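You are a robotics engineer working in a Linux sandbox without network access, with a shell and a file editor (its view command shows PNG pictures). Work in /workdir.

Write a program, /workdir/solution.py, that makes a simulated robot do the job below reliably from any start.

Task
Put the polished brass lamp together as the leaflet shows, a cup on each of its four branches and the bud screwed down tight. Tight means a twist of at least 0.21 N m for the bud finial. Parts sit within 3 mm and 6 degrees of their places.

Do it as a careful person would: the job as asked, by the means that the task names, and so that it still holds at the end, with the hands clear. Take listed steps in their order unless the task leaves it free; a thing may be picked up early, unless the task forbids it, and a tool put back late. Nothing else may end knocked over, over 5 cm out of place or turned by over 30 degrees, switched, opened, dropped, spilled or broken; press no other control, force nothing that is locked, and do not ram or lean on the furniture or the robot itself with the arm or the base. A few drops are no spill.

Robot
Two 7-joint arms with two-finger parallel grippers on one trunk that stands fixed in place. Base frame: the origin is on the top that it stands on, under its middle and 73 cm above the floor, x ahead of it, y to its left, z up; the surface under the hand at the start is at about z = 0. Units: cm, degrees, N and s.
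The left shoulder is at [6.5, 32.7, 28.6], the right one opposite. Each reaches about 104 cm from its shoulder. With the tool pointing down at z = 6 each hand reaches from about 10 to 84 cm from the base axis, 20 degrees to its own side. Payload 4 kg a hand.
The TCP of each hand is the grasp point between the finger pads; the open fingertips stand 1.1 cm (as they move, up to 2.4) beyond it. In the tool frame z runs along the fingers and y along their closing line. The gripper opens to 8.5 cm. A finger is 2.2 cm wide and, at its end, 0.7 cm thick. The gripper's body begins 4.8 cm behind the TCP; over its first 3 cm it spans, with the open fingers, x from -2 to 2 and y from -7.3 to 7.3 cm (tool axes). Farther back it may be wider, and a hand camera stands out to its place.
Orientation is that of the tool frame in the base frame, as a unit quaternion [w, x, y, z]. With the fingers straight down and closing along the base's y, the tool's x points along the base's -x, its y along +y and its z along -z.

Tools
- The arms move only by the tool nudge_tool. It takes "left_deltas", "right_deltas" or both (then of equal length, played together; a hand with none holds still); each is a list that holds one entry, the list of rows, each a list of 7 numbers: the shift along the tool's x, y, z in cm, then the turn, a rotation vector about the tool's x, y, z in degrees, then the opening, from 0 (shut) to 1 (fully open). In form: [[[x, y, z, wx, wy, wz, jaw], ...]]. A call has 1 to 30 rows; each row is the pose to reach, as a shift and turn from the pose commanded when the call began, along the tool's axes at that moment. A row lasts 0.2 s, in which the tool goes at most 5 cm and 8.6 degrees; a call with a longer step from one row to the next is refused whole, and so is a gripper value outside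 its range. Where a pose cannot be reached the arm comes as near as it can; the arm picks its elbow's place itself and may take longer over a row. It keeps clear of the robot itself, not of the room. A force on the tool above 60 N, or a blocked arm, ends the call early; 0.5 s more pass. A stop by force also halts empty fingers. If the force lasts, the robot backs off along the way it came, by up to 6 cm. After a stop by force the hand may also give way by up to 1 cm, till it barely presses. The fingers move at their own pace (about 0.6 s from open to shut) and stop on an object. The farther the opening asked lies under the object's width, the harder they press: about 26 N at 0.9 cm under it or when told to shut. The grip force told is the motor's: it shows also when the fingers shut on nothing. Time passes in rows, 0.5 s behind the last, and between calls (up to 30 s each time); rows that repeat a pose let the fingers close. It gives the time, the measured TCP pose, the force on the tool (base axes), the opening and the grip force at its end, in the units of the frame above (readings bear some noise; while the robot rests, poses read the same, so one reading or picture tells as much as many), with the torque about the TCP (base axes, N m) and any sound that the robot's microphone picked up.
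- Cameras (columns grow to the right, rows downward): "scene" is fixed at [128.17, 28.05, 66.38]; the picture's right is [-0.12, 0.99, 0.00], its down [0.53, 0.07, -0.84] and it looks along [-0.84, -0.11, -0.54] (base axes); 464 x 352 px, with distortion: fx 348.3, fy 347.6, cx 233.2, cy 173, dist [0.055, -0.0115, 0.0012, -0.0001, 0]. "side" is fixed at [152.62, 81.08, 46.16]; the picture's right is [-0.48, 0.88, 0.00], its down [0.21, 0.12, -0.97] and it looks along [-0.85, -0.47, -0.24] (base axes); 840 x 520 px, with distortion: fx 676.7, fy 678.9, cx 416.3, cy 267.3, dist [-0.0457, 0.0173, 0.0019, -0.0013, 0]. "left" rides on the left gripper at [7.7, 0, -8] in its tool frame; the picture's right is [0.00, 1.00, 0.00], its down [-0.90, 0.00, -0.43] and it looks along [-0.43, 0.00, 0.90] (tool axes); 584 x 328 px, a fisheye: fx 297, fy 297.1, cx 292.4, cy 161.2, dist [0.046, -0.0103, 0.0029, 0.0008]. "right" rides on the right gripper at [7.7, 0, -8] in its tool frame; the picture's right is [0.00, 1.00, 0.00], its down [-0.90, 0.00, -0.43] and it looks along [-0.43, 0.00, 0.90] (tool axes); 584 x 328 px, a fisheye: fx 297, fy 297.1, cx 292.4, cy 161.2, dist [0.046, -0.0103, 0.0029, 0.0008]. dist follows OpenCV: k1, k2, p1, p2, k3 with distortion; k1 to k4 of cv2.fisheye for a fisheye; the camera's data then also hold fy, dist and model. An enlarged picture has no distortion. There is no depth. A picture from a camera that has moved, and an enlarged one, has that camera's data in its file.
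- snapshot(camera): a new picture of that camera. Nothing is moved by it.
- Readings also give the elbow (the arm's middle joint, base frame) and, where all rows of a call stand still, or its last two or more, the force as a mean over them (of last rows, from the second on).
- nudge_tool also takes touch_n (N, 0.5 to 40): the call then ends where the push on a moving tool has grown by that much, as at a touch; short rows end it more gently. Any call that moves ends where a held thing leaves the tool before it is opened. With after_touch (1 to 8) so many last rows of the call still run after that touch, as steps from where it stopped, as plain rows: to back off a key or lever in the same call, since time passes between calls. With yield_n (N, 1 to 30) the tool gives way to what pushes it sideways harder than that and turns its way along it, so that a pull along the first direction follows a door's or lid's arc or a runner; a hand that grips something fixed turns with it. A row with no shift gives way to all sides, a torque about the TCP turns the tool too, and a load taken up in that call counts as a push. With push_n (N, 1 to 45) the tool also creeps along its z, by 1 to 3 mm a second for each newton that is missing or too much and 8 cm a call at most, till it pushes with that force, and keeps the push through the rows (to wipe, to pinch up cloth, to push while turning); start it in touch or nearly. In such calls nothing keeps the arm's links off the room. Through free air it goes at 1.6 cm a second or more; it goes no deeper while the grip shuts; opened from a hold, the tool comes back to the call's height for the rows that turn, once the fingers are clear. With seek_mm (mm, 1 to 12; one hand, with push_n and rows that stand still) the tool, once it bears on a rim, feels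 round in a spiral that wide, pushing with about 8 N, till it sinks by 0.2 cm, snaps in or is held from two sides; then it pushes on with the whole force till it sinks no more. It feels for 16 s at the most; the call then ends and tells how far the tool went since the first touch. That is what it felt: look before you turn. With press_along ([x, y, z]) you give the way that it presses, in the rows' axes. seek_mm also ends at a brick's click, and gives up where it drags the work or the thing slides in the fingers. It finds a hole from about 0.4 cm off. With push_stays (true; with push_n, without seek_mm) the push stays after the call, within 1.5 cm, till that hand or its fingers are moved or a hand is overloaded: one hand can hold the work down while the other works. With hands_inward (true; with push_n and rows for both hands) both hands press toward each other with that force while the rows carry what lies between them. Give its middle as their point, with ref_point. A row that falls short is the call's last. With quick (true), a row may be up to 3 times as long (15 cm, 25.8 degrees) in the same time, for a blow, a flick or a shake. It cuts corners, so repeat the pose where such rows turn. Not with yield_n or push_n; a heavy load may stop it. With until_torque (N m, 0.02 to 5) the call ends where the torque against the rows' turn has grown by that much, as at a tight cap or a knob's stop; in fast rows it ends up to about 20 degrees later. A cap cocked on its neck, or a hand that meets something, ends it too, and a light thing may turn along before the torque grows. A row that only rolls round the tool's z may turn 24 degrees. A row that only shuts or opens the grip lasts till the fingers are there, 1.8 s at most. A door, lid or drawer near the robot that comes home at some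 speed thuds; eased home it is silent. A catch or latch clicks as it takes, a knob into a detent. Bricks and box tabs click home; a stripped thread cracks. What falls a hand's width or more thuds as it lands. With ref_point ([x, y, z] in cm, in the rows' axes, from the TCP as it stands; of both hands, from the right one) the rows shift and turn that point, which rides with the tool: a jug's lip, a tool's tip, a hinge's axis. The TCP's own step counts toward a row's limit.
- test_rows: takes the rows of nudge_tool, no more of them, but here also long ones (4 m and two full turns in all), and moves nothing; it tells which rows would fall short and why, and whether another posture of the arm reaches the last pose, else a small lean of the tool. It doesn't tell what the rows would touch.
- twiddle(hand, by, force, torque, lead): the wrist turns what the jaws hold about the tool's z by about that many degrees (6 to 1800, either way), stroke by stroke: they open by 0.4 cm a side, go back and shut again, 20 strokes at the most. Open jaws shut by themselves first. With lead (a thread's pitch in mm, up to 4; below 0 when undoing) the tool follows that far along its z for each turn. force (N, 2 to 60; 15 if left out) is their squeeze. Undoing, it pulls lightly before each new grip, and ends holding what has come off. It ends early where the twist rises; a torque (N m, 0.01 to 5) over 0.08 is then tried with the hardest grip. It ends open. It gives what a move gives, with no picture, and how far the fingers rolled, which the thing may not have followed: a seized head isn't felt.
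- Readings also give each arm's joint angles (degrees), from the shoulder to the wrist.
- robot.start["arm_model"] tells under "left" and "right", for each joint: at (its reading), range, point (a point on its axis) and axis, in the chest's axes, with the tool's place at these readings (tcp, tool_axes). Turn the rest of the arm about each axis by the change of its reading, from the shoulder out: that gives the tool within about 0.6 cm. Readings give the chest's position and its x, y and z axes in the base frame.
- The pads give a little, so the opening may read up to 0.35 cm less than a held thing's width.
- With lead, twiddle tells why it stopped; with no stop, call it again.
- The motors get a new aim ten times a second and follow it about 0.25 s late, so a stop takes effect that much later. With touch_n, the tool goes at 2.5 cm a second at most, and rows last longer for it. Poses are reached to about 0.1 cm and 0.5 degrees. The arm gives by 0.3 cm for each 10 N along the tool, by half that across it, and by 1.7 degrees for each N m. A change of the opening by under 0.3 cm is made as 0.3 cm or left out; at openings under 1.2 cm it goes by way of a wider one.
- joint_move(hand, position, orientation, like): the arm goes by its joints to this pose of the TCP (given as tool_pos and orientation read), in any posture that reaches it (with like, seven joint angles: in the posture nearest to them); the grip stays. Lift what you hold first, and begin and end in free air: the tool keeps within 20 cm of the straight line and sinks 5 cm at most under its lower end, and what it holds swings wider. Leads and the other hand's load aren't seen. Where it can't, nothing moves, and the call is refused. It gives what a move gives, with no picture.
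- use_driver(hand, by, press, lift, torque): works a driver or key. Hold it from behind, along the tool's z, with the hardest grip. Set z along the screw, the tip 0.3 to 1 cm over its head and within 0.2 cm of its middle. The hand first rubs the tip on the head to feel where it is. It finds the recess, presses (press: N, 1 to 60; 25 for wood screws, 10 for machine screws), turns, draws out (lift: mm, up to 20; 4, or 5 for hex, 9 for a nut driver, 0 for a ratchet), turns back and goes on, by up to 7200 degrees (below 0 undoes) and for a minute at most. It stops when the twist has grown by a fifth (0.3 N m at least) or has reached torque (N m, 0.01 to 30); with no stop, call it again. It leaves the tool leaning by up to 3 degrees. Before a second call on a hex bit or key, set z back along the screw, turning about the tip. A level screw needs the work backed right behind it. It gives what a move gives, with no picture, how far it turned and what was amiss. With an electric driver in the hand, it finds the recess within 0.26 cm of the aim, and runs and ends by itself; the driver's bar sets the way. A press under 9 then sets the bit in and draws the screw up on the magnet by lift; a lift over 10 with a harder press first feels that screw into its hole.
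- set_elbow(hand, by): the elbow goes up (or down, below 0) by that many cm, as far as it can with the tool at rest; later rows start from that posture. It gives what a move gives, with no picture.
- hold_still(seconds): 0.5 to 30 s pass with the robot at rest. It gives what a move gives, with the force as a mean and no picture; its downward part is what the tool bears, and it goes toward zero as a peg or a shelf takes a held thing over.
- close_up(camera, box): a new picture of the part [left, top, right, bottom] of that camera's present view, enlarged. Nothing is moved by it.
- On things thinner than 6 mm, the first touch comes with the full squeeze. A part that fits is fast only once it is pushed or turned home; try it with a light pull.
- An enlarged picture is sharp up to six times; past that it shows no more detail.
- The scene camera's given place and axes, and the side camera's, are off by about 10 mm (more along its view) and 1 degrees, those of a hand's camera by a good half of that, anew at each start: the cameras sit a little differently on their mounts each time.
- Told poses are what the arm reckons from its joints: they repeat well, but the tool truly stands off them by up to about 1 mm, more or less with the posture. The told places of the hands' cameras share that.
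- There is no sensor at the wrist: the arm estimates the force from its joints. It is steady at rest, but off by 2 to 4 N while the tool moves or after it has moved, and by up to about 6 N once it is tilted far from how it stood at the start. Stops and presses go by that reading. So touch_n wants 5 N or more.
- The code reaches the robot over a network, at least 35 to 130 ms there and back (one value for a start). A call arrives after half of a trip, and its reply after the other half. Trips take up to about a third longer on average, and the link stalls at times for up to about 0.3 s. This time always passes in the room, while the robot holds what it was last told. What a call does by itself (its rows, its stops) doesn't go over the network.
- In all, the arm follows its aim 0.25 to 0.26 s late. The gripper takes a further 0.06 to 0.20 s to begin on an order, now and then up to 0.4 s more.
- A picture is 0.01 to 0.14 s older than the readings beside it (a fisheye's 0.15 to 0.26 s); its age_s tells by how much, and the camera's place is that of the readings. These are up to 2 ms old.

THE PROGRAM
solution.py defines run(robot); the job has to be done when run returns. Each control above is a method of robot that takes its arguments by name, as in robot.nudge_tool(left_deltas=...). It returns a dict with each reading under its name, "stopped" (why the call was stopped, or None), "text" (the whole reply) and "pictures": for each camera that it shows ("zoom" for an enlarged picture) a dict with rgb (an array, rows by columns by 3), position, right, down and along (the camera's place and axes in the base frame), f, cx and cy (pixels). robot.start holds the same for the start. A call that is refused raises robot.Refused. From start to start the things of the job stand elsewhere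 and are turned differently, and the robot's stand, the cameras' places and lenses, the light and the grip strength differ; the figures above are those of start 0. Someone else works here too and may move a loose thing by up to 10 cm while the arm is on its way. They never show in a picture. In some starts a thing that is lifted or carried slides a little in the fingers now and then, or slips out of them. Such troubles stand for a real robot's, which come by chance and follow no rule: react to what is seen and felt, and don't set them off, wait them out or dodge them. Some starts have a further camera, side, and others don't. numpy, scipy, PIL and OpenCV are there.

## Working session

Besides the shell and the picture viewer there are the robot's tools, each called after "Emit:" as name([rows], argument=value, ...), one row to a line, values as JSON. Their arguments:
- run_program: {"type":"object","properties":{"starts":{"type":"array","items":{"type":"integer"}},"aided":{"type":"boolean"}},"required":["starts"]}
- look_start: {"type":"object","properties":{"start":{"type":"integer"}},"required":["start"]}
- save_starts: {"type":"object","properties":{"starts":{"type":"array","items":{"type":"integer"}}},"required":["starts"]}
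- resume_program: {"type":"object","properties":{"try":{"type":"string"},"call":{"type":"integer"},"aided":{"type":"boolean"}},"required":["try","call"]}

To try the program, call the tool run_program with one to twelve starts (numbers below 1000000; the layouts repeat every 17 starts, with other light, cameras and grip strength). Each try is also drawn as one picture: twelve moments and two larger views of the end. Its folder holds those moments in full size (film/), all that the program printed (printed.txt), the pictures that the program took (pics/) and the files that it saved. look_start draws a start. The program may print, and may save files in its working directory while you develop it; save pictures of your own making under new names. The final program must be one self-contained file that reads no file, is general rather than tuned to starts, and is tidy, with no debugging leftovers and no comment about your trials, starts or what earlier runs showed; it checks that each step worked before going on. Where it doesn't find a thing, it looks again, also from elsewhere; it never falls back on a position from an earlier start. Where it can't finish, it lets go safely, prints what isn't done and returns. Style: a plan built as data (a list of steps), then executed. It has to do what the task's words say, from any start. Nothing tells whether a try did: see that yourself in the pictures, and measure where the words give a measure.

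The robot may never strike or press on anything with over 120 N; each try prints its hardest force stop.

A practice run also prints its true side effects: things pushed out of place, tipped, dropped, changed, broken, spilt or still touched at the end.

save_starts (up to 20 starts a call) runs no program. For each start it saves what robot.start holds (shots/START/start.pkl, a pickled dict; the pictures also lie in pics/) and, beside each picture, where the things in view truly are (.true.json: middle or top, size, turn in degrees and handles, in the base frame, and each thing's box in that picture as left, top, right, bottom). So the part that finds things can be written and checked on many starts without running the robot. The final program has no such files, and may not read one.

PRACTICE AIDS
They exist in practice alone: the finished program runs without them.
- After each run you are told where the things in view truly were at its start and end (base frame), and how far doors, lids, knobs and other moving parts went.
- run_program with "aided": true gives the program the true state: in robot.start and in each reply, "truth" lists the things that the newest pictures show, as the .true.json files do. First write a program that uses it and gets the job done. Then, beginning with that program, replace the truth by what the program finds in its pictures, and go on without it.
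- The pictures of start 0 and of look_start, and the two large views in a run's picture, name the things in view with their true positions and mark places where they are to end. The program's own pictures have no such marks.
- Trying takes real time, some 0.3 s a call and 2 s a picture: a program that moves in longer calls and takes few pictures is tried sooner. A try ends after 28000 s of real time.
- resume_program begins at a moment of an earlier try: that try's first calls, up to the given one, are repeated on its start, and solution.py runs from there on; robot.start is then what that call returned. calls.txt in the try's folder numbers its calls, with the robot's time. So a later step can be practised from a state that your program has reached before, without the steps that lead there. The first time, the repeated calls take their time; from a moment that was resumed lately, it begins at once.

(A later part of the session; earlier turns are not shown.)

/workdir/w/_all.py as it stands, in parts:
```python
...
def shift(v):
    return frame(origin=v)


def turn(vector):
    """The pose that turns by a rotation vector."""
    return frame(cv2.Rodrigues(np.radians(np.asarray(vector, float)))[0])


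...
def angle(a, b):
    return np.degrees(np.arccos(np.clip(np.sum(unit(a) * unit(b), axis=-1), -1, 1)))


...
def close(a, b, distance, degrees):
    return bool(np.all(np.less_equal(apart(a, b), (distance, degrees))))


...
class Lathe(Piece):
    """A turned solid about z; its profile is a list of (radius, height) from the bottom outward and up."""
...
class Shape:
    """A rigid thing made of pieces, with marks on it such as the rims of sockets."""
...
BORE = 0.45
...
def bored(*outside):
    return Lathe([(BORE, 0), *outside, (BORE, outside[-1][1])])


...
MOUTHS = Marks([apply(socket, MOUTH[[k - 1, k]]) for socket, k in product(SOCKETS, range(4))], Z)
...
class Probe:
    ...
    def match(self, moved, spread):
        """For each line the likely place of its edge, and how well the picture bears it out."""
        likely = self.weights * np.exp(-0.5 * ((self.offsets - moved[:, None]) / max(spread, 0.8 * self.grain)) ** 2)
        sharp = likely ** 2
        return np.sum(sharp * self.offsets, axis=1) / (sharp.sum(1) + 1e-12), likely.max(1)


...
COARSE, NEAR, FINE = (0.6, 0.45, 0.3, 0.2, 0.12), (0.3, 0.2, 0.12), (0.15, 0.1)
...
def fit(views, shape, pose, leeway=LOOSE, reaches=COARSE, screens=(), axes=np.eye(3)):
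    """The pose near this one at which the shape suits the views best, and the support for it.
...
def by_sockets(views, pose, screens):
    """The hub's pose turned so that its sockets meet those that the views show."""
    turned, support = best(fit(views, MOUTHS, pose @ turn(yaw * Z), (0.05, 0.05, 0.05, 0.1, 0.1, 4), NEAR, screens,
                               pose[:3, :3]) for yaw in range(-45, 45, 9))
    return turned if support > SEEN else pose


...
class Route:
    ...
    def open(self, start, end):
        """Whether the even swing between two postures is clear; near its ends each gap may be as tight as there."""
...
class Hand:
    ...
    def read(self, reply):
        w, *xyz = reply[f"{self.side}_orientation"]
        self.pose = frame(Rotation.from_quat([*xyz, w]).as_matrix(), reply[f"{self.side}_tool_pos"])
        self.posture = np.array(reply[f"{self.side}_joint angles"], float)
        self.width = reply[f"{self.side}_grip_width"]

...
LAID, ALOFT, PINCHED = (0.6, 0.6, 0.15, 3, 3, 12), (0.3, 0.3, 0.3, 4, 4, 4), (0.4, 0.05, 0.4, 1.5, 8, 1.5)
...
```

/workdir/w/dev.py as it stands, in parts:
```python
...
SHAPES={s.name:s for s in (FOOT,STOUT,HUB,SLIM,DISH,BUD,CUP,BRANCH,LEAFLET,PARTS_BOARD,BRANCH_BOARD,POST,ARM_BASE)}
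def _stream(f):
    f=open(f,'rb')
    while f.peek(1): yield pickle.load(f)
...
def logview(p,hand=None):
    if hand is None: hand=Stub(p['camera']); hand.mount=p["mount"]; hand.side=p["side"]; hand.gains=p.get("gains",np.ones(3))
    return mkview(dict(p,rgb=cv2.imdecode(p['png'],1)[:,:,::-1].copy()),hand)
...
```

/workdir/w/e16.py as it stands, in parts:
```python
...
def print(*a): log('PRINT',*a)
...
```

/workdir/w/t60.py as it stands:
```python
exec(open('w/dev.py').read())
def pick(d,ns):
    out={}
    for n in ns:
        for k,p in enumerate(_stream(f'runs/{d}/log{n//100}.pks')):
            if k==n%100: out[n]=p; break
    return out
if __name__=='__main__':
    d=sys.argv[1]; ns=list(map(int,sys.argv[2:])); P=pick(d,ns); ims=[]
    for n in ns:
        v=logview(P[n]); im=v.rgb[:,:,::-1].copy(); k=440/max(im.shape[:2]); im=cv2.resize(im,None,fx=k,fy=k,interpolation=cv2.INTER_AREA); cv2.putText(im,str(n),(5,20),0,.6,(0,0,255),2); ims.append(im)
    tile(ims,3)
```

View /workdir/w/m2.png

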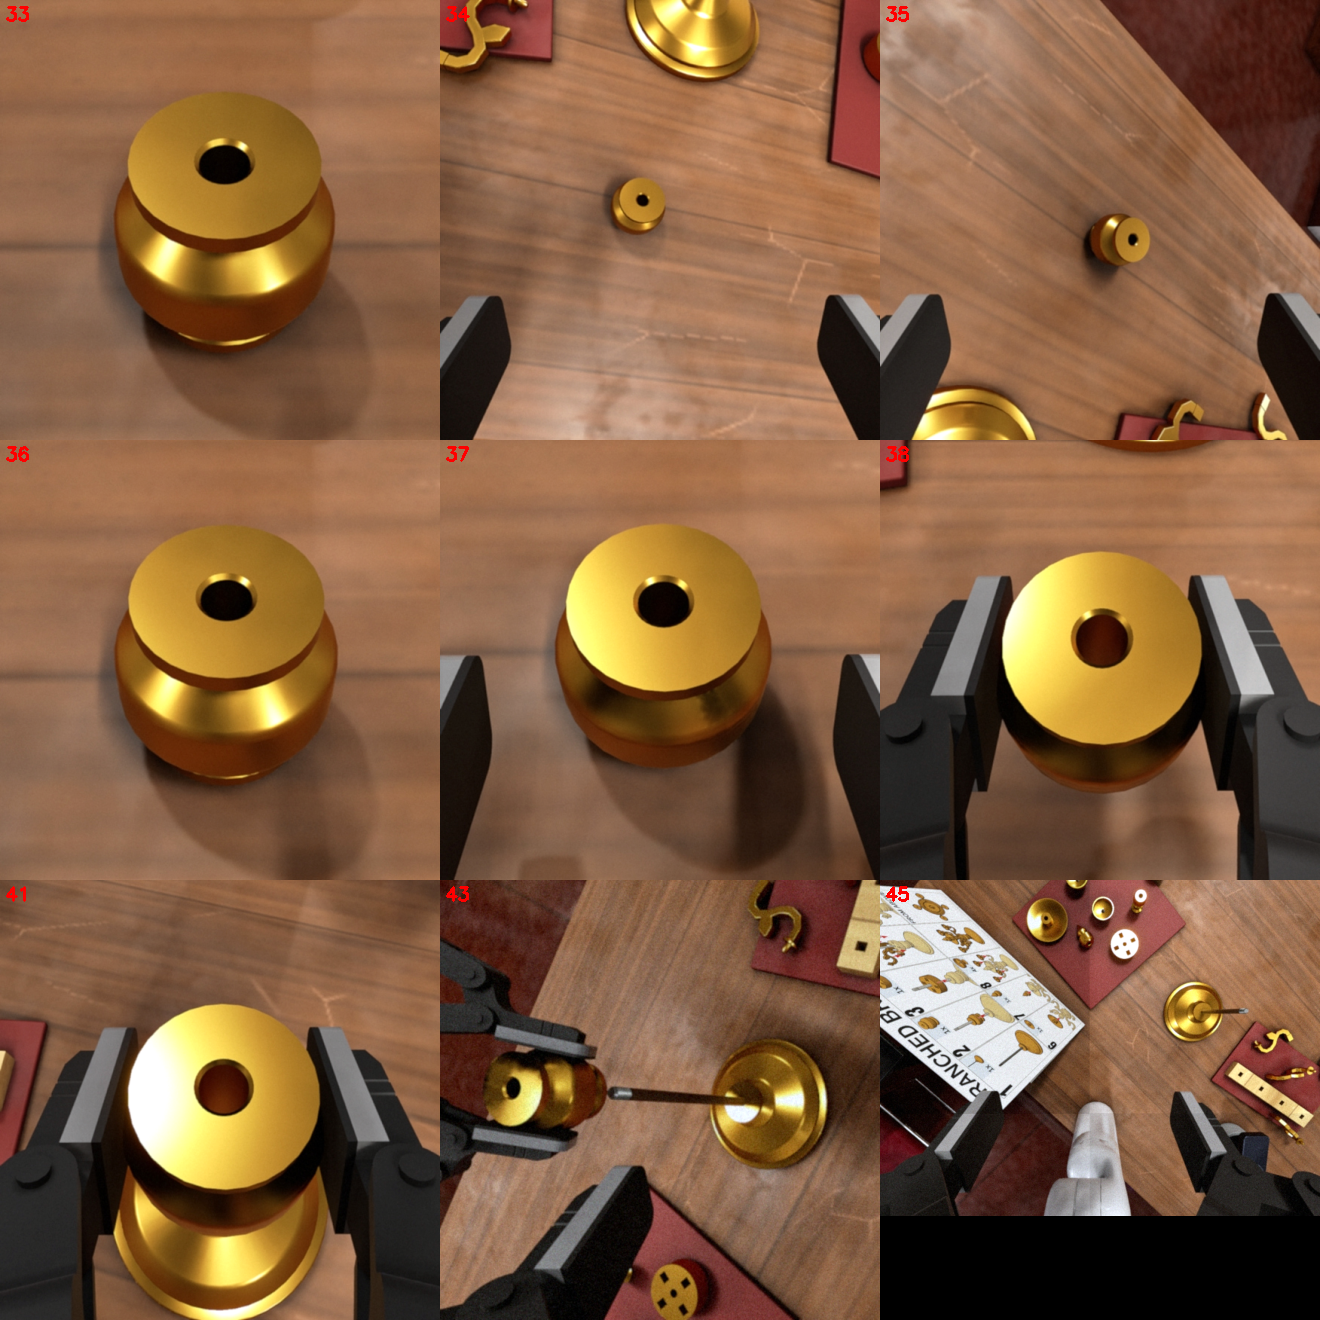

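View /workdir/w/m.png

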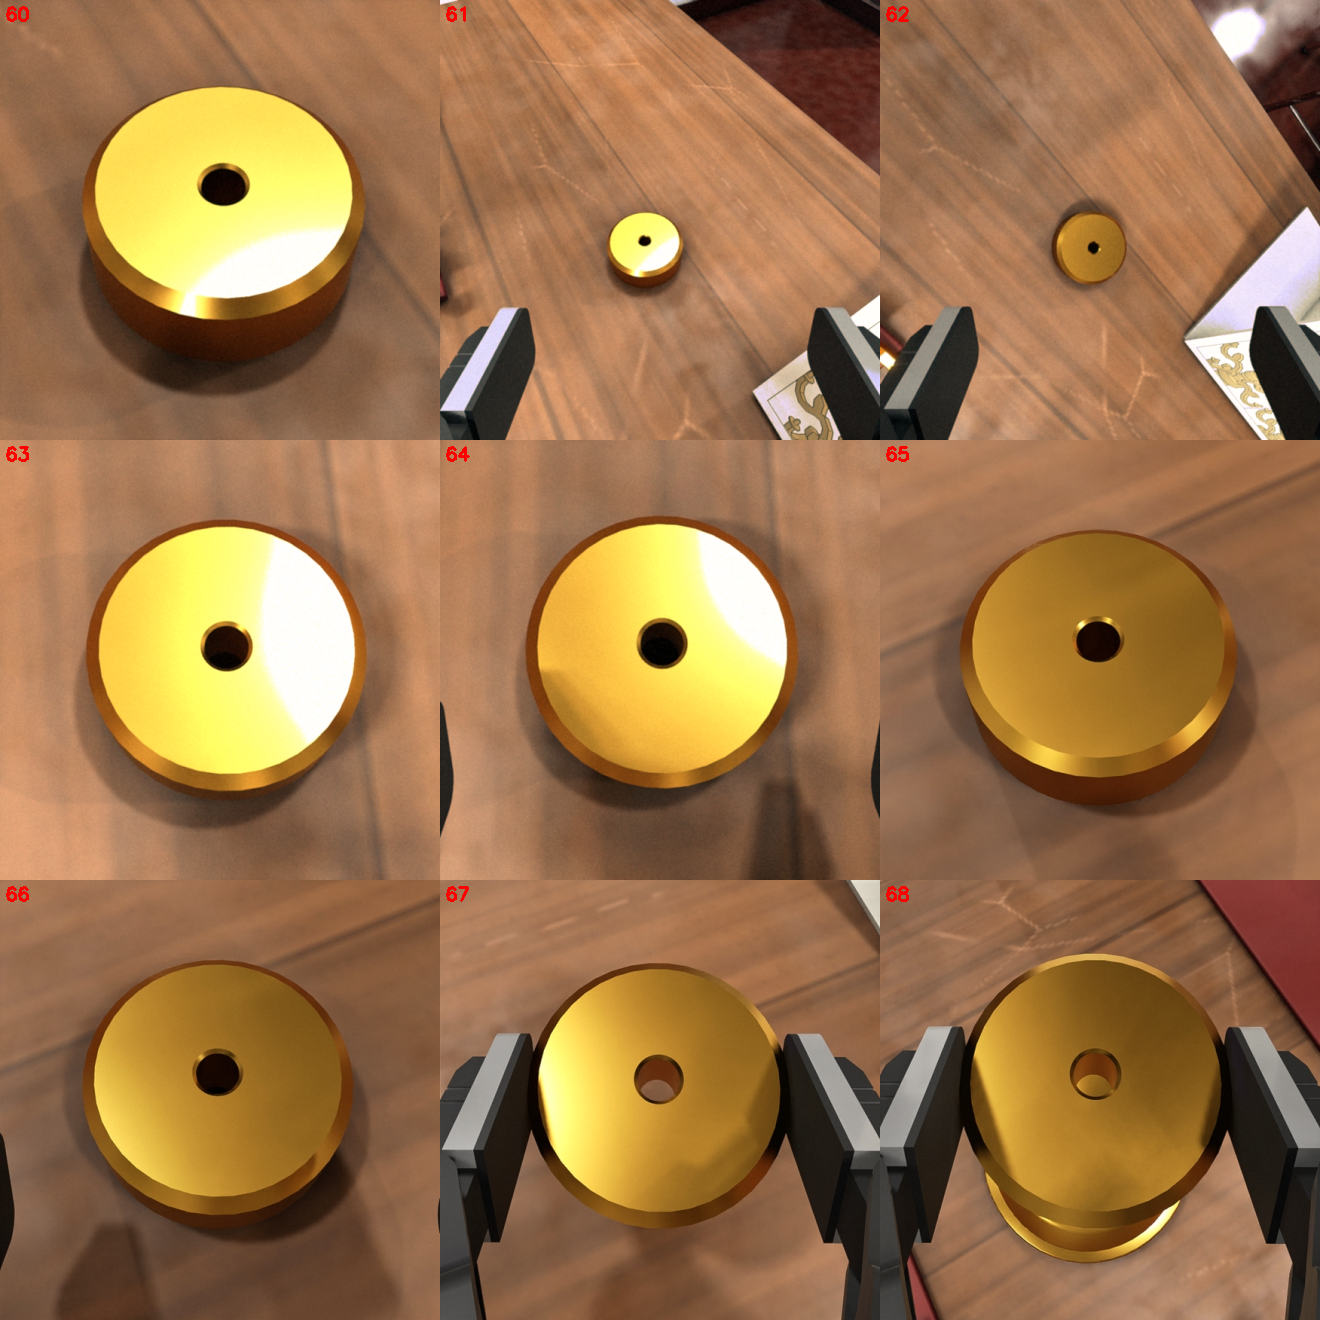

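```bash
cd /workdir; du -sh runs; ls runs | tr '\n' ' '; echo; ls runs/*/log0.pks | wc -l; ls runs/*/log0.pks | cut -d/ -f2 | tr '\n' ' '; df -h /workdir | tail -1
```

```text
8.8G	runs
002_start5 003_start5 004_start5 005_start6 006_start6 008_start8 009_start10 009_start13 009_start14 010_start0 010_start1 010_start2 010_start3 010_start4 010_start5 010_start6 010_start7 010_start8 011_start0 011_start1 011_start10 011_start13 011_start14 011_start2 011_start3 011_start4 011_start5 011_start7 011_start8 011_start9 012_start8 013_start11 013_start12 013_start15 013_start16 013_start6 014_start0 014_start6 014_start8 015_start6 016_start20 016_start25 017_start20 017_start25 018_start0 018_start11 018_start3 018_start5 018_start6 018_start8 019_start8 020_start0 021_start0 022_start12 022_start15 022_start16 022_start17 022_start18 022_start19 022_start21 022_start22 022_start24 022_start26 022_start27 022_start8 023_start8 024_start1 024_start10 024_start12 024_start15 024_start16 024_start2 024_start24 024_start3 024_start4 024_start5 024_start8 024_start9 025_start13 025_start14 025_start16 025_start2 025_start24 025_start3 025_start4 025_start8 025_start9 026_start102 026_start103 026_start104 026_start107 026_start108 026_start109 026_start112 026_start113 026_start115 030_start102 030_start103 030_start105 030_start106 030_start108 030_start126 030_start51013 030_start700003 030_start700016 031_start204 031_start205 031_start206 031_start207 031_start208 031_start209 031_start210 031_start211 031_start212 032_start204 032_start205 032_start206 032_start207 032_start208 032_start209 032_start210 032_start211 033_start102 033_start103 033_start105 033_start108 
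39
025_start13 025_start14 025_start16 025_start2 025_start24 025_start3 025_start4 025_start8 025_start9 026_start102 026_start103 026_start104 026_start107 026_start108 026_start109 026_start112 026_start113 026_start115 030_start102 030_start103 030_start105 030_start106 030_start108 030_start126 030_start51013 030_start700003 030_start700016 032_start204 032_start205 032_start206 032_start207 032_start208 032_start209 032_start210 032_start211 033_start102 033_start103 033_start105 033_start108 /dev/vda        252G   12G   71G  14% /
```

```bash
cd /workdir; cat > w/t90.py <<'E'
# collect close views of stout/hub/slim on the table (come_in, set_down), with the pose that was believed
exec(open('w/t60.py').read().split("if __name__")[0])
import re
out=[]
for f in sorted(glob.glob('runs/*/log0.pks')):
    d=f.split('/')[1]; L=open(f'runs/{d}/trace.txt').read().split('\n'); want=[]; taking=False
    for l in L:
        if l.startswith('   take'): taking=True; group=[]; want.append(group)
        if l.startswith(('CHECK','DROP')) or 'measure' in l: taking=False
        m=re.match(r'      locate (stout stem|hub|slim stem) .*support (\S+) .* v (\d+)',l)
        if m and taking: group.append((m[1],int(m[3]),float(m[2])))
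    want=[g for g in want if g]; ns={n for g in want for _,n,_ in g}; P={}
    for k in sorted({n//100 for n in ns}):
        for j,p in enumerate(_stream(f'runs/{d}/log{k}.pks')):
            if 100*k+j in ns: P[100*k+j]=p
    out+=[(d,g,[P[n] for _,n,_ in g]) for g in want]
pickle.dump(out,open('w/close.pkl','wb')); print(len(out))
E
time python w/t90.py; ls -la w/close.pkl
```

```text
141
-rw-r--r-- 1 agent agent 41753530 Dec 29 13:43 w/close.pkl
real	0m2.038s
user	0m0.983s
sys	0m1.005s
```

```bash
cd /workdir; cat > w/t91.py <<'E'
exec(open('w/t60.py').read().split("if __name__")[0])
def bored2(*outside): return Lathe([(0.55, 0), *outside, (BORE, outside[-1][1]), (BORE,0.1)])
ALT={'stout stem':Shape('s',bored2((1.7, 0), (1.7, 0.4), (1.26, 0.7), (2.1, 1.45), (2.1, 2.7), (1.15, 3.4), (1.6, 3.7), (1.6, 4))),
 'hub':Shape("hub", bored2((2.7, 0), (2.9, 0.3), (2.9, 2.2)), marks=[MOUTHS]),
 'slim stem':Shape('l',bored2((1.2, 0), (1.2, 0.4), (0.8, 0.7), (0.8, 2), (1.15, 2.3), (0.8, 2.6), (1.3, 3.3), (1.3, 4.6), (1.1, 5)))}
for d,g,P in pickle.load(open('w/close.pkl','rb')):
    name=g[0][0]; V=[logview(p) for p in P[:2]]
    pose=[p for n,p in P[-1]['things'] if n==name][0]; row=[]
    for sh in (SHAPES[name],ALT[name]):
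      for vs in (V[:1],V):
        r=[]
        for flip in (0,180):
            st=pose@shift(sh.middle)@turn(flip*X)@shift(-sh.middle)
            p,s=fit(vs,sh,st,LAID,COARSE)
            if name=='hub':
                p=by_sockets(vs,p,[]); p,s=fit(vs,sh,p,LAID,NEAR)
            r.append(s)
        row.append('%.2f %.2f (%+.2f)'%(*r,r[1]-r[0]))
    print(d,name[:5],g[0][1],'tilt %3.0f'%angle(pose[:3,2],Z),' | '.join(row))
E
time OMP_NUM_THREADS=1 python w/t91.py > w/o1.txt; sort -k2,2 -s w/o1.txt | awk '{print}' | cut -c1-130 | awk '{d=$11; gsub(/[()]/,"",d); print}' | grep -E "033|032|tilt +([1-9][0-9]+)" ; echo; python - <<'E'
import re,numpy as np
R={}
for l in open('/workdir/w/o1.txt'):
    if l.startswith(('033','032')): continue
    k=l.split()[1]; R.setdefault(k,[]).append([float(x) for x in re.findall(r'\(([-+.\d]+)\)',l)])
for k,v in R.items(): print(k,len(v),np.max(v,0),np.median(v,0))
E
```

```text
032_start204 hub 40 tilt   0 0.78 0.16 (-0.62) | 0.72 0.25 (-0.47) | 0.78 0.17 (-0.61) | 0.72 0.22 (-0.50)
032_start205 hub 35 tilt   0 0.68 0.20 (-0.49) | 0.66 0.17 (-0.49) | 0.68 0.18 (-0.51) | 0.66 0.15 (-0.51)
032_start206 hub 40 tilt   0 0.76 0.18 (-0.58) | 0.69 0.36 (-0.33) | 0.76 0.25 (-0.52) | 0.69 0.31 (-0.38)
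032_start207 hub 36 tilt   0 0.72 0.21 (-0.51) | 0.69 0.31 (-0.38) | 0.72 0.18 (-0.54) | 0.69 0.25 (-0.45)
032_start208 hub 37 tilt   0 0.75 0.17 (-0.58) | 0.70 0.28 (-0.42) | 0.76 0.15 (-0.61) | 0.70 0.23 (-0.47)
032_start209 hub 56 tilt   0 0.72 0.20 (-0.52) | 0.72 0.17 (-0.55) | 0.73 0.18 (-0.55) | 0.71 0.18 (-0.53)
032_start210 hub 36 tilt   0 0.74 0.20 (-0.54) | 0.63 0.26 (-0.37) | 0.74 0.18 (-0.56) | 0.63 0.21 (-0.42)
032_start211 hub 40 tilt   0 0.65 0.16 (-0.49) | 0.67 0.15 (-0.52) | 0.65 0.16 (-0.49) | 0.67 0.16 (-0.51)
033_start103 hub 51 tilt   0 0.69 0.27 (-0.42) | 0.68 0.21 (-0.47) | 0.69 0.23 (-0.46) | 0.68 0.22 (-0.47)
033_start103 hub 63 tilt   0 0.42 0.43 (+0.01) | 0.43 0.37 (-0.06) | 0.42 0.41 (-0.01) | 0.43 0.43 (-0.00)
033_start103 hub 65 tilt   0 0.45 0.49 (+0.05) | 0.41 0.45 (+0.04) | 0.45 0.47 (+0.02) | 0.41 0.43 (+0.03)
033_start105 hub 49 tilt   0 0.74 0.16 (-0.59) | 0.62 0.16 (-0.46) | 0.74 0.16 (-0.58) | 0.61 0.18 (-0.43)
033_start105 hub 61 tilt  90 0.73 0.51 (-0.22) | 0.72 0.31 (-0.41) | 0.73 0.47 (-0.26) | 0.72 0.25 (-0.47)
033_start108 hub 55 tilt   0 0.74 0.20 (-0.54) | 0.69 0.13 (-0.55) | 0.74 0.18 (-0.56) | 0.69 0.14 (-0.55)
033_start108 hub 67 tilt   0 0.42 0.42 (+0.01) | 0.41 0.36 (-0.05) | 0.42 0.41 (-0.01) | 0.42 0.45 (+0.04)
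033_start108 hub 79 tilt   0 0.45 0.48 (+0.04) | 0.34 0.38 (+0.04) | 0.45 0.47 (+0.03) | 0.34 0.44 (+0.09)
025_start2 slim  717 tilt  88 0.64 0.21 (-0.43) | 0.63 0.21 (-0.42) | 0.64 0.21 (-0.43) | 0.63 0.21 (-0.42)
026_start104 slim  109 tilt  88 0.67 0.23 (-0.44) | 0.67 0.20 (-0.47) | 0.67 0.23 (-0.44) | 0.67 0.20 (-0.47)
026_start107 slim  98 tilt  88 0.61 0.18 (-0.43) | 0.55 0.19 (-0.36) | 0.63 0.18 (-0.45) | 0.57 0.19 (-0.38)
026_start107 slim  103 tilt  89 0.67 0.21 (-0.46) | 0.66 0.22 (-0.44) | 0.67 0.21 (-0.45) | 0.66 0.23 (-0.44)
026_start109 slim  109 tilt  99 0.59 0.21 (-0.38) | 0.58 0.19 (-0.40) | 0.62 0.21 (-0.41) | 0.61 0.19 (-0.42)
026_start109 slim  114 tilt  88 0.61 0.21 (-0.40) | 0.55 0.22 (-0.33) | 0.61 0.19 (-0.42) | 0.55 0.21 (-0.35)
026_start113 slim  105 tilt  88 0.63 0.16 (-0.47) | 0.63 0.17 (-0.46) | 0.62 0.16 (-0.46) | 0.63 0.17 (-0.46)
026_start113 slim  110 tilt  88 0.59 0.24 (-0.35) | 0.54 0.23 (-0.31) | 0.59 0.24 (-0.35) | 0.54 0.23 (-0.31)
030_start106 slim  109 tilt  88 0.30 0.12 (-0.18) | 0.17 0.10 (-0.07) | 0.27 0.12 (-0.15) | 0.15 0.10 (-0.05)
030_start106 slim  113 tilt  88 0.63 0.17 (-0.46) | 0.65 0.17 (-0.48) | 0.61 0.17 (-0.44) | 0.64 0.17 (-0.47)
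030_start106 slim  118 tilt  88 0.64 0.17 (-0.47) | 0.59 0.19 (-0.40) | 0.64 0.20 (-0.44) | 0.59 0.18 (-0.41)
030_start700003 slim  102 tilt  88 0.62 0.15 (-0.46) | 0.60 0.14 (-0.46) | 0.61 0.15 (-0.46) | 0.60 0.14 (-0.46)
030_start700003 slim  107 tilt  88 0.62 0.20 (-0.42) | 0.62 0.20 (-0.42) | 0.62 0.19 (-0.44) | 0.62 0.19 (-0.42)
032_start204 slim  103 tilt   0 0.68 0.36 (-0.31) | 0.69 0.45 (-0.24) | 0.68 0.25 (-0.43) | 0.69 0.25 (-0.44)
032_start205 slim  126 tilt   0 0.68 0.42 (-0.27) | 0.67 0.42 (-0.25) | 0.68 0.36 (-0.33) | 0.67 0.30 (-0.37)
032_start206 slim  118 tilt  88 0.59 0.20 (-0.39) | 0.57 0.22 (-0.35) | 0.59 0.21 (-0.38) | 0.57 0.21 (-0.36)
032_start207 slim  121 tilt   0 0.02 0.02 (-0.01) | 0.02 0.02 (-0.01) | 0.03 0.02 (-0.01) | 0.03 0.02 (-0.01)
032_start207 slim  124 tilt   0 0.69 0.42 (-0.27) | 0.68 0.38 (-0.30) | 0.69 0.37 (-0.32) | 0.68 0.34 (-0.34)
032_start208 slim  129 tilt   0 0.75 0.19 (-0.56) | 0.65 0.20 (-0.45) | 0.75 0.19 (-0.56) | 0.65 0.19 (-0.46)
032_start210 slim  109 tilt   0 0.71 0.22 (-0.49) | 0.71 0.20 (-0.51) | 0.71 0.20 (-0.51) | 0.71 0.20 (-0.52)
032_start211 slim  107 tilt   0 0.67 0.25 (-0.42) | 0.68 0.22 (-0.45) | 0.67 0.22 (-0.44) | 0.68 0.19 (-0.49)
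033_start105 slim  133 tilt   0 0.73 0.44 (-0.29) | 0.66 0.39 (-0.27) | 0.73 0.39 (-0.34) | 0.66 0.33 (-0.33)
025_start24 stout 24 tilt  17 0.70 0.42 (-0.28) | 0.68 0.33 (-0.35) | 0.70 0.41 (-0.29) | 0.68 0.38 (-0.30)
026_start109 stout 24 tilt  17 0.70 0.44 (-0.26) | 0.61 0.34 (-0.28) | 0.70 0.43 (-0.27) | 0.61 0.36 (-0.25)
030_start126 stout 24 tilt  17 0.69 0.43 (-0.26) | 0.69 0.34 (-0.35) | 0.69 0.43 (-0.26) | 0.69 0.36 (-0.33)
030_start700016 stout 26 tilt  17 0.67 0.42 (-0.24) | 0.65 0.35 (-0.30) | 0.67 0.43 (-0.24) | 0.65 0.40 (-0.25)
032_start204 stout 22 tilt   0 0.65 0.39 (-0.26) | 0.67 0.37 (-0.30) | 0.65 0.36 (-0.29) | 0.67 0.34 (-0.33)
032_start204 stout 27 tilt  86 0.30 0.58 (+0.28) | 0.33 0.57 (+0.24) | 0.30 0.60 (+0.31) | 0.33 0.60 (+0.27)
032_start205 stout 24 tilt   0 0.62 0.41 (-0.21) | 0.57 0.37 (-0.20) | 0.62 0.35 (-0.28) | 0.57 0.33 (-0.24)
032_start206 stout 28 tilt   0 0.61 0.30 (-0.31) | 0.63 0.36 (-0.26) | 0.61 0.37 (-0.24) | 0.63 0.32 (-0.30)
032_start207 stout 20 tilt   0 0.65 0.41 (-0.23) | 0.64 0.37 (-0.27) | 0.65 0.36 (-0.29) | 0.64 0.35 (-0.29)
032_start207 stout 25 tilt   0 0.63 0.37 (-0.26) | 0.54 0.38 (-0.16) | 0.63 0.33 (-0.30) | 0.54 0.33 (-0.21)
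032_start208 stout 22 tilt   0 0.58 0.42 (-0.16) | 0.59 0.38 (-0.21) | 0.58 0.35 (-0.23) | 0.59 0.35 (-0.24)
032_start208 stout 26 tilt   0 0.67 0.42 (-0.24) | 0.58 0.36 (-0.22) | 0.67 0.38 (-0.29) | 0.58 0.35 (-0.23)
032_start209 stout 34 tilt   0 0.62 0.41 (-0.21) | 0.60 0.40 (-0.20) | 0.62 0.36 (-0.26) | 0.60 0.35 (-0.25)
032_start209 stout 45 tilt  90 0.62 0.30 (-0.32) | 0.60 0.29 (-0.30) | 0.62 0.29 (-0.33) | 0.60 0.28 (-0.31)
032_start210 stout 20 tilt   0 0.67 0.34 (-0.34) | 0.64 0.34 (-0.30) | 0.67 0.35 (-0.32) | 0.64 0.34 (-0.30)
032_start210 stout 25 tilt  90 0.54 0.25 (-0.29) | 0.46 0.24 (-0.22) | 0.54 0.25 (-0.29) | 0.46 0.23 (-0.23)
032_start211 stout 28 tilt  17 0.67 0.42 (-0.25) | 0.60 0.33 (-0.27) | 0.67 0.42 (-0.25) | 0.60 0.34 (-0.26)
033_start102 stout 24 tilt   0 0.55 0.39 (-0.16) | 0.57 0.38 (-0.19) | 0.55 0.31 (-0.24) | 0.57 0.34 (-0.24)
033_start102 stout 36 tilt   0 0.32 0.58 (+0.27) | 0.32 0.52 (+0.20) | 0.32 0.62 (+0.30) | 0.32 0.54 (+0.23)
033_start103 stout 24 tilt   0 0.67 0.41 (-0.26) | 0.68 0.39 (-0.29) | 0.67 0.35 (-0.32) | 0.68 0.36 (-0.33)
033_start103 stout 36 tilt   0 0.33 0.60 (+0.27) | 0.32 0.61 (+0.29) | 0.33 0.61 (+0.28) | 0.32 0.62 (+0.30)
033_start103 stout 40 tilt   0 0.60 0.37 (-0.22) | 0.58 0.34 (-0.25) | 0.60 0.31 (-0.28) | 0.58 0.31 (-0.27)
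033_start105 stout 20 tilt   0 0.68 0.40 (-0.29) | 0.51 0.33 (-0.18) | 0.68 0.35 (-0.33) | 0.51 0.32 (-0.19)
033_start105 stout 32 tilt   0 0.00 0.00 (-0.00) | 0.00 0.00 (-0.00) | 0.00 0.00 (-0.00) | 0.00 0.00 (-0.00)
033_start105 stout 35 tilt   0 0.32 0.60 (+0.28) | 0.32 0.59 (+0.27) | 0.32 0.63 (+0.30) | 0.32 0.60 (+0.29)
033_start108 stout 22 tilt   0 0.63 0.41 (-0.23) | 0.65 0.37 (-0.28) | 0.63 0.35 (-0.28) | 0.65 0.35 (-0.30)
033_start108 stout 34 tilt 180 0.61 0.35 (-0.27) | 0.55 0.32 (-0.22) | 0.63 0.35 (-0.29) | 0.56 0.32 (-0.23)
033_start108 stout 39 tilt 180 0.59 0.32 (-0.27) | 0.60 0.34 (-0.27) | 0.62 0.32 (-0.30) | 0.63 0.34 (-0.29)
033_start108 stout 44 tilt  90 0.63 0.30 (-0.33) | 0.57 0.30 (-0.27) | 0.63 0.30 (-0.33) | 0.57 0.30 (-0.27)

stout 27 [-0.15 -0.2  -0.18 -0.2 ] [-0.25 -0.26 -0.29 -0.27]
hub 29 [-0.38 -0.35 -0.43 -0.4 ] [-0.54 -0.49 -0.54 -0.51]
slim 35 [-0.18 -0.07 -0.15 -0.05] [-0.42 -0.41 -0.44 -0.41]
real	0m42.492s
user	0m42.373s
sys	0m0.520s
```

```bash
cd /workdir; cat > w/t92.py <<'E'
exec(open('w/t60.py').read().split("if __name__")[0])
C=[(d,g,P) for d,g,P in pickle.load(open('w/close.pkl','rb')) if g[0][0]=='hub']
def mk(r,h,c): return Shape("hub", Lathe([(0.45+c, 0), (r, 0), (2.9, h), (2.9, 2.2), (BORE, 2.2), (BORE,c)]) if c else bored((r,0),(2.9,h),(2.9,2.2)), marks=[MOUTHS])
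down=[c for c in C if (c[0],c[1][0][1]) in (('033_start103',63),('033_start103',65),('033_start108',67),('033_start108',79))]
up=C[:12]
for r,h,c in [(2.7,.3,0),(2.6,.3,0),(2.6,.3,.1),(2.55,.3,.1),(2.55,.35,.1),(2.5,.3,.1),(2.5,.4,.1),(2.6,.3,.13),(2.6,.4,.1),(2.6,.2,.1)]:
    sh=mk(r,h,c); row=[]
    for S,flip in ((down,180),(up,0)):
        ss=[]
        for d,g,P in S:
            V=[logview(p) for p in P[:2]]; pose=[p for n,p in P[-1]['things'] if n=='hub'][0]
            st=pose@shift(sh.middle)@turn(flip*X)@shift(-sh.middle); p,s=fit(V,sh,st,LAID,COARSE); ss.append((s,p[2,3]))
        row.append(np.mean(ss,0))
    print(r,h,c,row)
E
time OMP_NUM_THREADS=1 python w/t92.py; grep -n "stout" runs/032_start204/trace.txt | cut -c1-170 | head -40; ls runs/032_start204
```

```text
2.7 0.3 0 [array([0.387, 2.275]), array([0.702, 0.837])]
2.6 0.3 0 [array([0.659, 2.202]), array([0.686, 0.834])]
2.6 0.3 0.1 [array([0.65 , 2.205]), array([0.685, 0.836])]
2.55 0.3 0.1 [array([0.477, 2.245]), array([0.685, 0.836])]
2.55 0.35 0.1 [array([0.504, 2.293]), array([0.685, 0.838])]
2.5 0.3 0.1 [array([0.715, 2.189]), array([0.685, 0.836])]
2.5 0.4 0.1 [array([0.465, 2.304]), array([0.686, 0.839])]
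2.6 0.3 0.13 [array([0.623, 2.205]), array([0.684, 0.836])]
2.6 0.4 0.1 [array([0.587, 2.22 ]), array([0.702, 0.84 ])]
2.6 0.2 0.1 [array([0.677, 2.092]), array([0.683, 0.833])]
31:found [('branch', [25.6, -7.9, 1.3], 85, np.False_), ('hub', [46.5, 26.7, 1.9], 0, np.False_), ('stout stem', [40.2, 36.7, 2.8], 0, np.True_), ('branch', [18.3, -12.0,
32:STEP stout stem
46:      locate stout stem [ 0.05  0.   -0.03  0.04  0.06  0.  ] support 0.65 brass 0.94 [40.19 36.63  0.77] v 22
48:      locate stout stem [-0.01 -0.01 -0.04 -0.05  0.08 -0.  ] support 0.67 brass 0.93 [40.18 36.62  0.76] v 23
53:      measure 1 stout stem [-0.04  0.03 -0.21  0.13  0.3   0.23] support 0.73 [40.26 36.78  7.86] v 24
56:DROP stout stem (51.72 3.61 17.73) z[-0.38 -0.32 -0.87] x[0.17 -0.95 0.28]
58:PRINT stout stem: the stout stem has left the fingers
59:TROUBLE the stout stem has left the fingers
68:      locate stout stem [ 0.08  0.06  0.13  0.55 -1.63 -0.03] support 0.29 brass 0.94 [48.09  0.1   1.94] v 27
70:      locate stout stem [ 0.02  0.01  0.03  0.14 -0.49 -0.01] support 0.33 brass 0.93 [48.06  0.07  1.95] v 28
75:      measure 1 stout stem [ 0.16  0.02 -0.05  0.07 -0.64  0.25] support 0.39 [47.91  0.04  8.96] v 29
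79:      measure 1 stout stem [-0.02 -0.   -0.1  -0.05  0.36 -0.21] support 0.44 [32.4  10.51 23.72] v 30
84:      measure 1 stout stem [ 0.01  0.01  0.03 -0.01 -0.06 -0.03] support 0.44 [32.23 10.45 22.  ] v 32
95:      measure 2 stout stem [-0.08  0.05  0.29 -0.34 -7.83 -1.26] support 0.22 [32.19 10.57 21.71] v 35
103:      measure 1 stout stem [-0.03  0.   -0.03 -0.01  2.78 -0.04] support 0.41 [32.23 10.4   5.78] v 36
106:      locate stout stem [-0.   -0.   -0.29 -0.09  0.05 -0.01] support 0.23 brass 0.93 [32.22 10.39  5.49] v 37
107:      measure 1 stout stem [ 0.01  0.   -0.   -0.    0.06 -0.01] support 0.40 [32.22 10.4   5.79] v 38
112:      locate stout stem [ 0.02 -0.02  0.03 -0.42 -0.3   0.  ] support 0.30 brass 0.93 [32.27 10.47  5.42] v 39
calls.txt
ckpt.pkl
film
film.png
log0.pks
log1.pks
pics
printed.txt
solution.py
trace.txt
real	0m10.429s
user	0m10.340s
sys	0m0.551s
```

```bash
cd /workdir; sed -n 1262,1290p runs/033_start103/trace.txt | cut -c1-230; echo; sed -n 920,962p runs/033_start108/trace.txt | cut -c1-230
```

```text
   #1417 2309s/3904 joint l q [55, 9, -2, 101, 2, 78, 12] dq 2  -> [24.05, 6.76, 28.64] F [2.2, 0.7, -2.6] w 0.81 
      measure 1 branch [-0.17 -0.06  0.11  0.2   1.54  0.31] support 0.57 [24.61  5.33 25.4 ] v 264
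   #1420 2313s/3911 joint r q [-7, 35, -19, 52, 2, 108, 60] dq 0  -> [52.66, -27.36, 35.87] F [0.7, -1.0, 0.3] w 8.52 
   #1421 2316s/3915 joint r q [34, 74, -38, 22, 0, 114, 71] dq 4  -> [39.27, 14.21, 17.44] F [1.8, -1.1, 0.9] w 8.52 
      locate foot [-0.03  0.03  0.    0.01  0.01  0.01] support 0.58 brass 0.83 [25.2   3.49  0.  ] v 265
      locate hub [-0.02 -0.01  0.    0.09  0.11 -0.21] support 0.35 brass 0.87 [25.21  3.44  9.11] v 265
   #1424 2318s/3920 nudge l [0.0, -0.0, 0.0, 0.0, 0.0, 0.0, 0.0]  -> [24.07, 6.76, 28.63] F [1.5, 0.0, -2.6] w 0.81 
PRINT branch 1: the branch or the lamp has shifted
TROUBLE the branch or the lamp has shifted
Traceback (most recent call last):
  File "solution.py", line 2483, in devrun
    step=job.left_to_do()[0]; TAG[0]=step.name; log('STEP',step.name); job.do(step); _save()
                                                                       ~~~~~~^^^^^^
  File "solution.py", line 2384, in do
    raise Trouble("too many attempts")
<run_path>.Trouble: too many attempts

   #1425 joint_move REFUSED it found no way there; nothing moved {'hand': '', 'position': [52.0, 13.4, 12.0], 'orientation': [0.0, 0.9, -0.5, 0.0], 'like': [22.1, 36.4, 0.0, 92.1, -1.9, 50.9, 39.0]}
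   #1426 2319s/3922 joint l q [54, 7, -2, 92, 2, 89, 12] dq 2  -> [24.07, 6.81, 34.66] F [1.1, 0.3, -1.7] w 0.81 
   #1427 joint_move REFUSED it found no way there; nothing moved {'hand': '', 'position': [52.0, 13.4, 12.0], 'orientation': [0.0, 0.9, -0.5, 0.0], 'like': [22.1, 36.4, 0.0, 92.1, -1.9, 50.9, 39.0]}
   #1428 2322s/3929 joint l q [22, -5, 0, 85, 2, 89, 12] dq 0  -> [37.03, 21.45, 45.57] F [0.8, 0.2, -1.8] w 0.81 
   #1429 joint_move REFUSED it found no way there; nothing moved {'hand': '', 'position': [52.3, 13.7, 12.0], 'orientation': [0.0, 0.9, -0.4, 0.0], 'like': [21.7, 36.4, 0.0, 91.9, -1.6, 50.6, 24.1]}
   #1430 2322s/3931 joint l q [22, -5, 0, 85, 2, 89, 12] dq 0  -> [36.99, 21.42, 45.58] F [0.7, 0.2, -1.5] w 0.81 
   #1431 joint_move REFUSED it found no way there; nothing moved {'hand': '', 'position': [52.3, 13.7, 12.0], 'orientation': [0.0, 0.9, -0.4, 0.0], 'like': [21.7, 36.4, 0.0, 91.9, -1.6, 50.6, 24.1]}
   #1432 joint_move REFUSED it found no way there; nothing moved {'hand': '', 'position': [52.6, 14.1, 12.0], 'orientation': [0.0, 1.0, -0.3, 0.0], 'like': [21.4, 36.4, 0.0, 92.0, -1.2, 50.3, 9.3]}
   #1433 2323s/3932 joint l q [22, -5, 0, 85, 2, 89, 12] dq 0  -> [36.93, 21.34, 45.63] F [0.9, 0.4, -1.5] w 0.81 
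   #1434 joint_move REFUSED it found no way there; nothing moved {'hand': '', 'position': [52.6, 14.1, 12.0], 'orientation': [0.0, 1.0, -0.3, 0.0], 'like': [21.4, 36.4, 0.0, 92.0, -1.2, 50.3, 9.3]}
   #1435 2325s/3935 joint l q [19, -4, 3, 97, 13, 86, 24] dq 2  -> [36.08, 31.6, 38.72] F [-0.2, -0.5, -1.7] w 0.81 
   #1436 joint_move REFUSED it found no way there; nothing moved {'hand': '', 'position': [52.8, 14.5, 12.0], 'orientation': [0.0, 1.0, -0.1, 0.0], 'like': [21.1, 36.3, 0.0, 92.2, -0.7, 50.0, -5.7]}

      locate branch [-0.    0.03  0.4  -0.08  0.07 -0.36] support 0.07 brass 0.78 [21.52  3.6  10.84] v 199
      measure 1 branch [-0.83  0.1  -0.6  -0.29 44.7   0.1 ] support 0.48 [22.83  2.03  9.47] v 200
      home? [ 2.02 -1.86]
      measure 1 branch [-0.1  -0.04 -0.   -0.41  9.34  0.23] support 0.48 [23.16  1.72  9.3 ] v 201
      pushed -2.03
   #1025 1760s/2845 nudge l [-5.09, -0.1, -13.72, 0.0, 0.0, 0.0, 0.0]  -> [23.83, 0.94, 27.37] F [-0.8, 0.3, -0.5] w 0.81 
   #1026 1762s/2847 nudge l [-0.51, -0.01, -1.37, 0.0, 0.0, 0.0, 0.0]  -> [23.88, 0.9, 28.83] F [0.3, 2.1, -0.1] w 0.81 
PRINT branch 1: the branch has turned in the fingers
TROUBLE the branch has turned in the fingers
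CHECKPOINT 1026
   #1027 1765s/2851 joint r q [0, -13, 1, 100, 0, 102, 49] dq 1  -> [23.13, -33.17, 40.38] F [-0.8, -0.2, 1.8] w 8.51 
   #1028 1768s/2856 joint r q [-43, -4, 6, 83, 1, 102, 49] dq 7  -> [24.0, -54.05, 45.96] F [-1.6, 0.0, 1.9] w 8.51 
PRINT branch 1: there is no place for the branch
TROUBLE there is no place for the branch
CHECKPOINT 1028
PRINT branch 1: there is no place for the branch
TROUBLE there is no place for the branch
CHECKPOINT 1028
PRINT branch 1: there is no place for the branch
TROUBLE there is no place for the branch
CHECKPOINT 1028
PRINT branch 1: there is no place for the branch
TROUBLE there is no place for the branch
CHECKPOINT 1028
PRINT branch 1: there is no place for the branch
TROUBLE there is no place for the branch
CHECKPOINT 1028
PRINT branch 1: there is no place for the branch
TROUBLE there is no place for the branch
CHECKPOINT 1028
PRINT branch 1: there is no place for the branch
TROUBLE there is no place for the branch
Traceback (most recent call last):
  File "solution.py", line 2483, in devrun
    step=job.left_to_do()[0]; TAG[0]=step.name; log('STEP',step.name); job.do(step); _save()
                                                                       ~~~~~~^^^^^^
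  File "solution.py", line 2384, in do
    raise Trouble("too many attempts")
<run_path>.Trouble: too many attempts

PRINT there is no place for the branch
real 2859.4598429203033 cpu 139.861822414 MB 470
```

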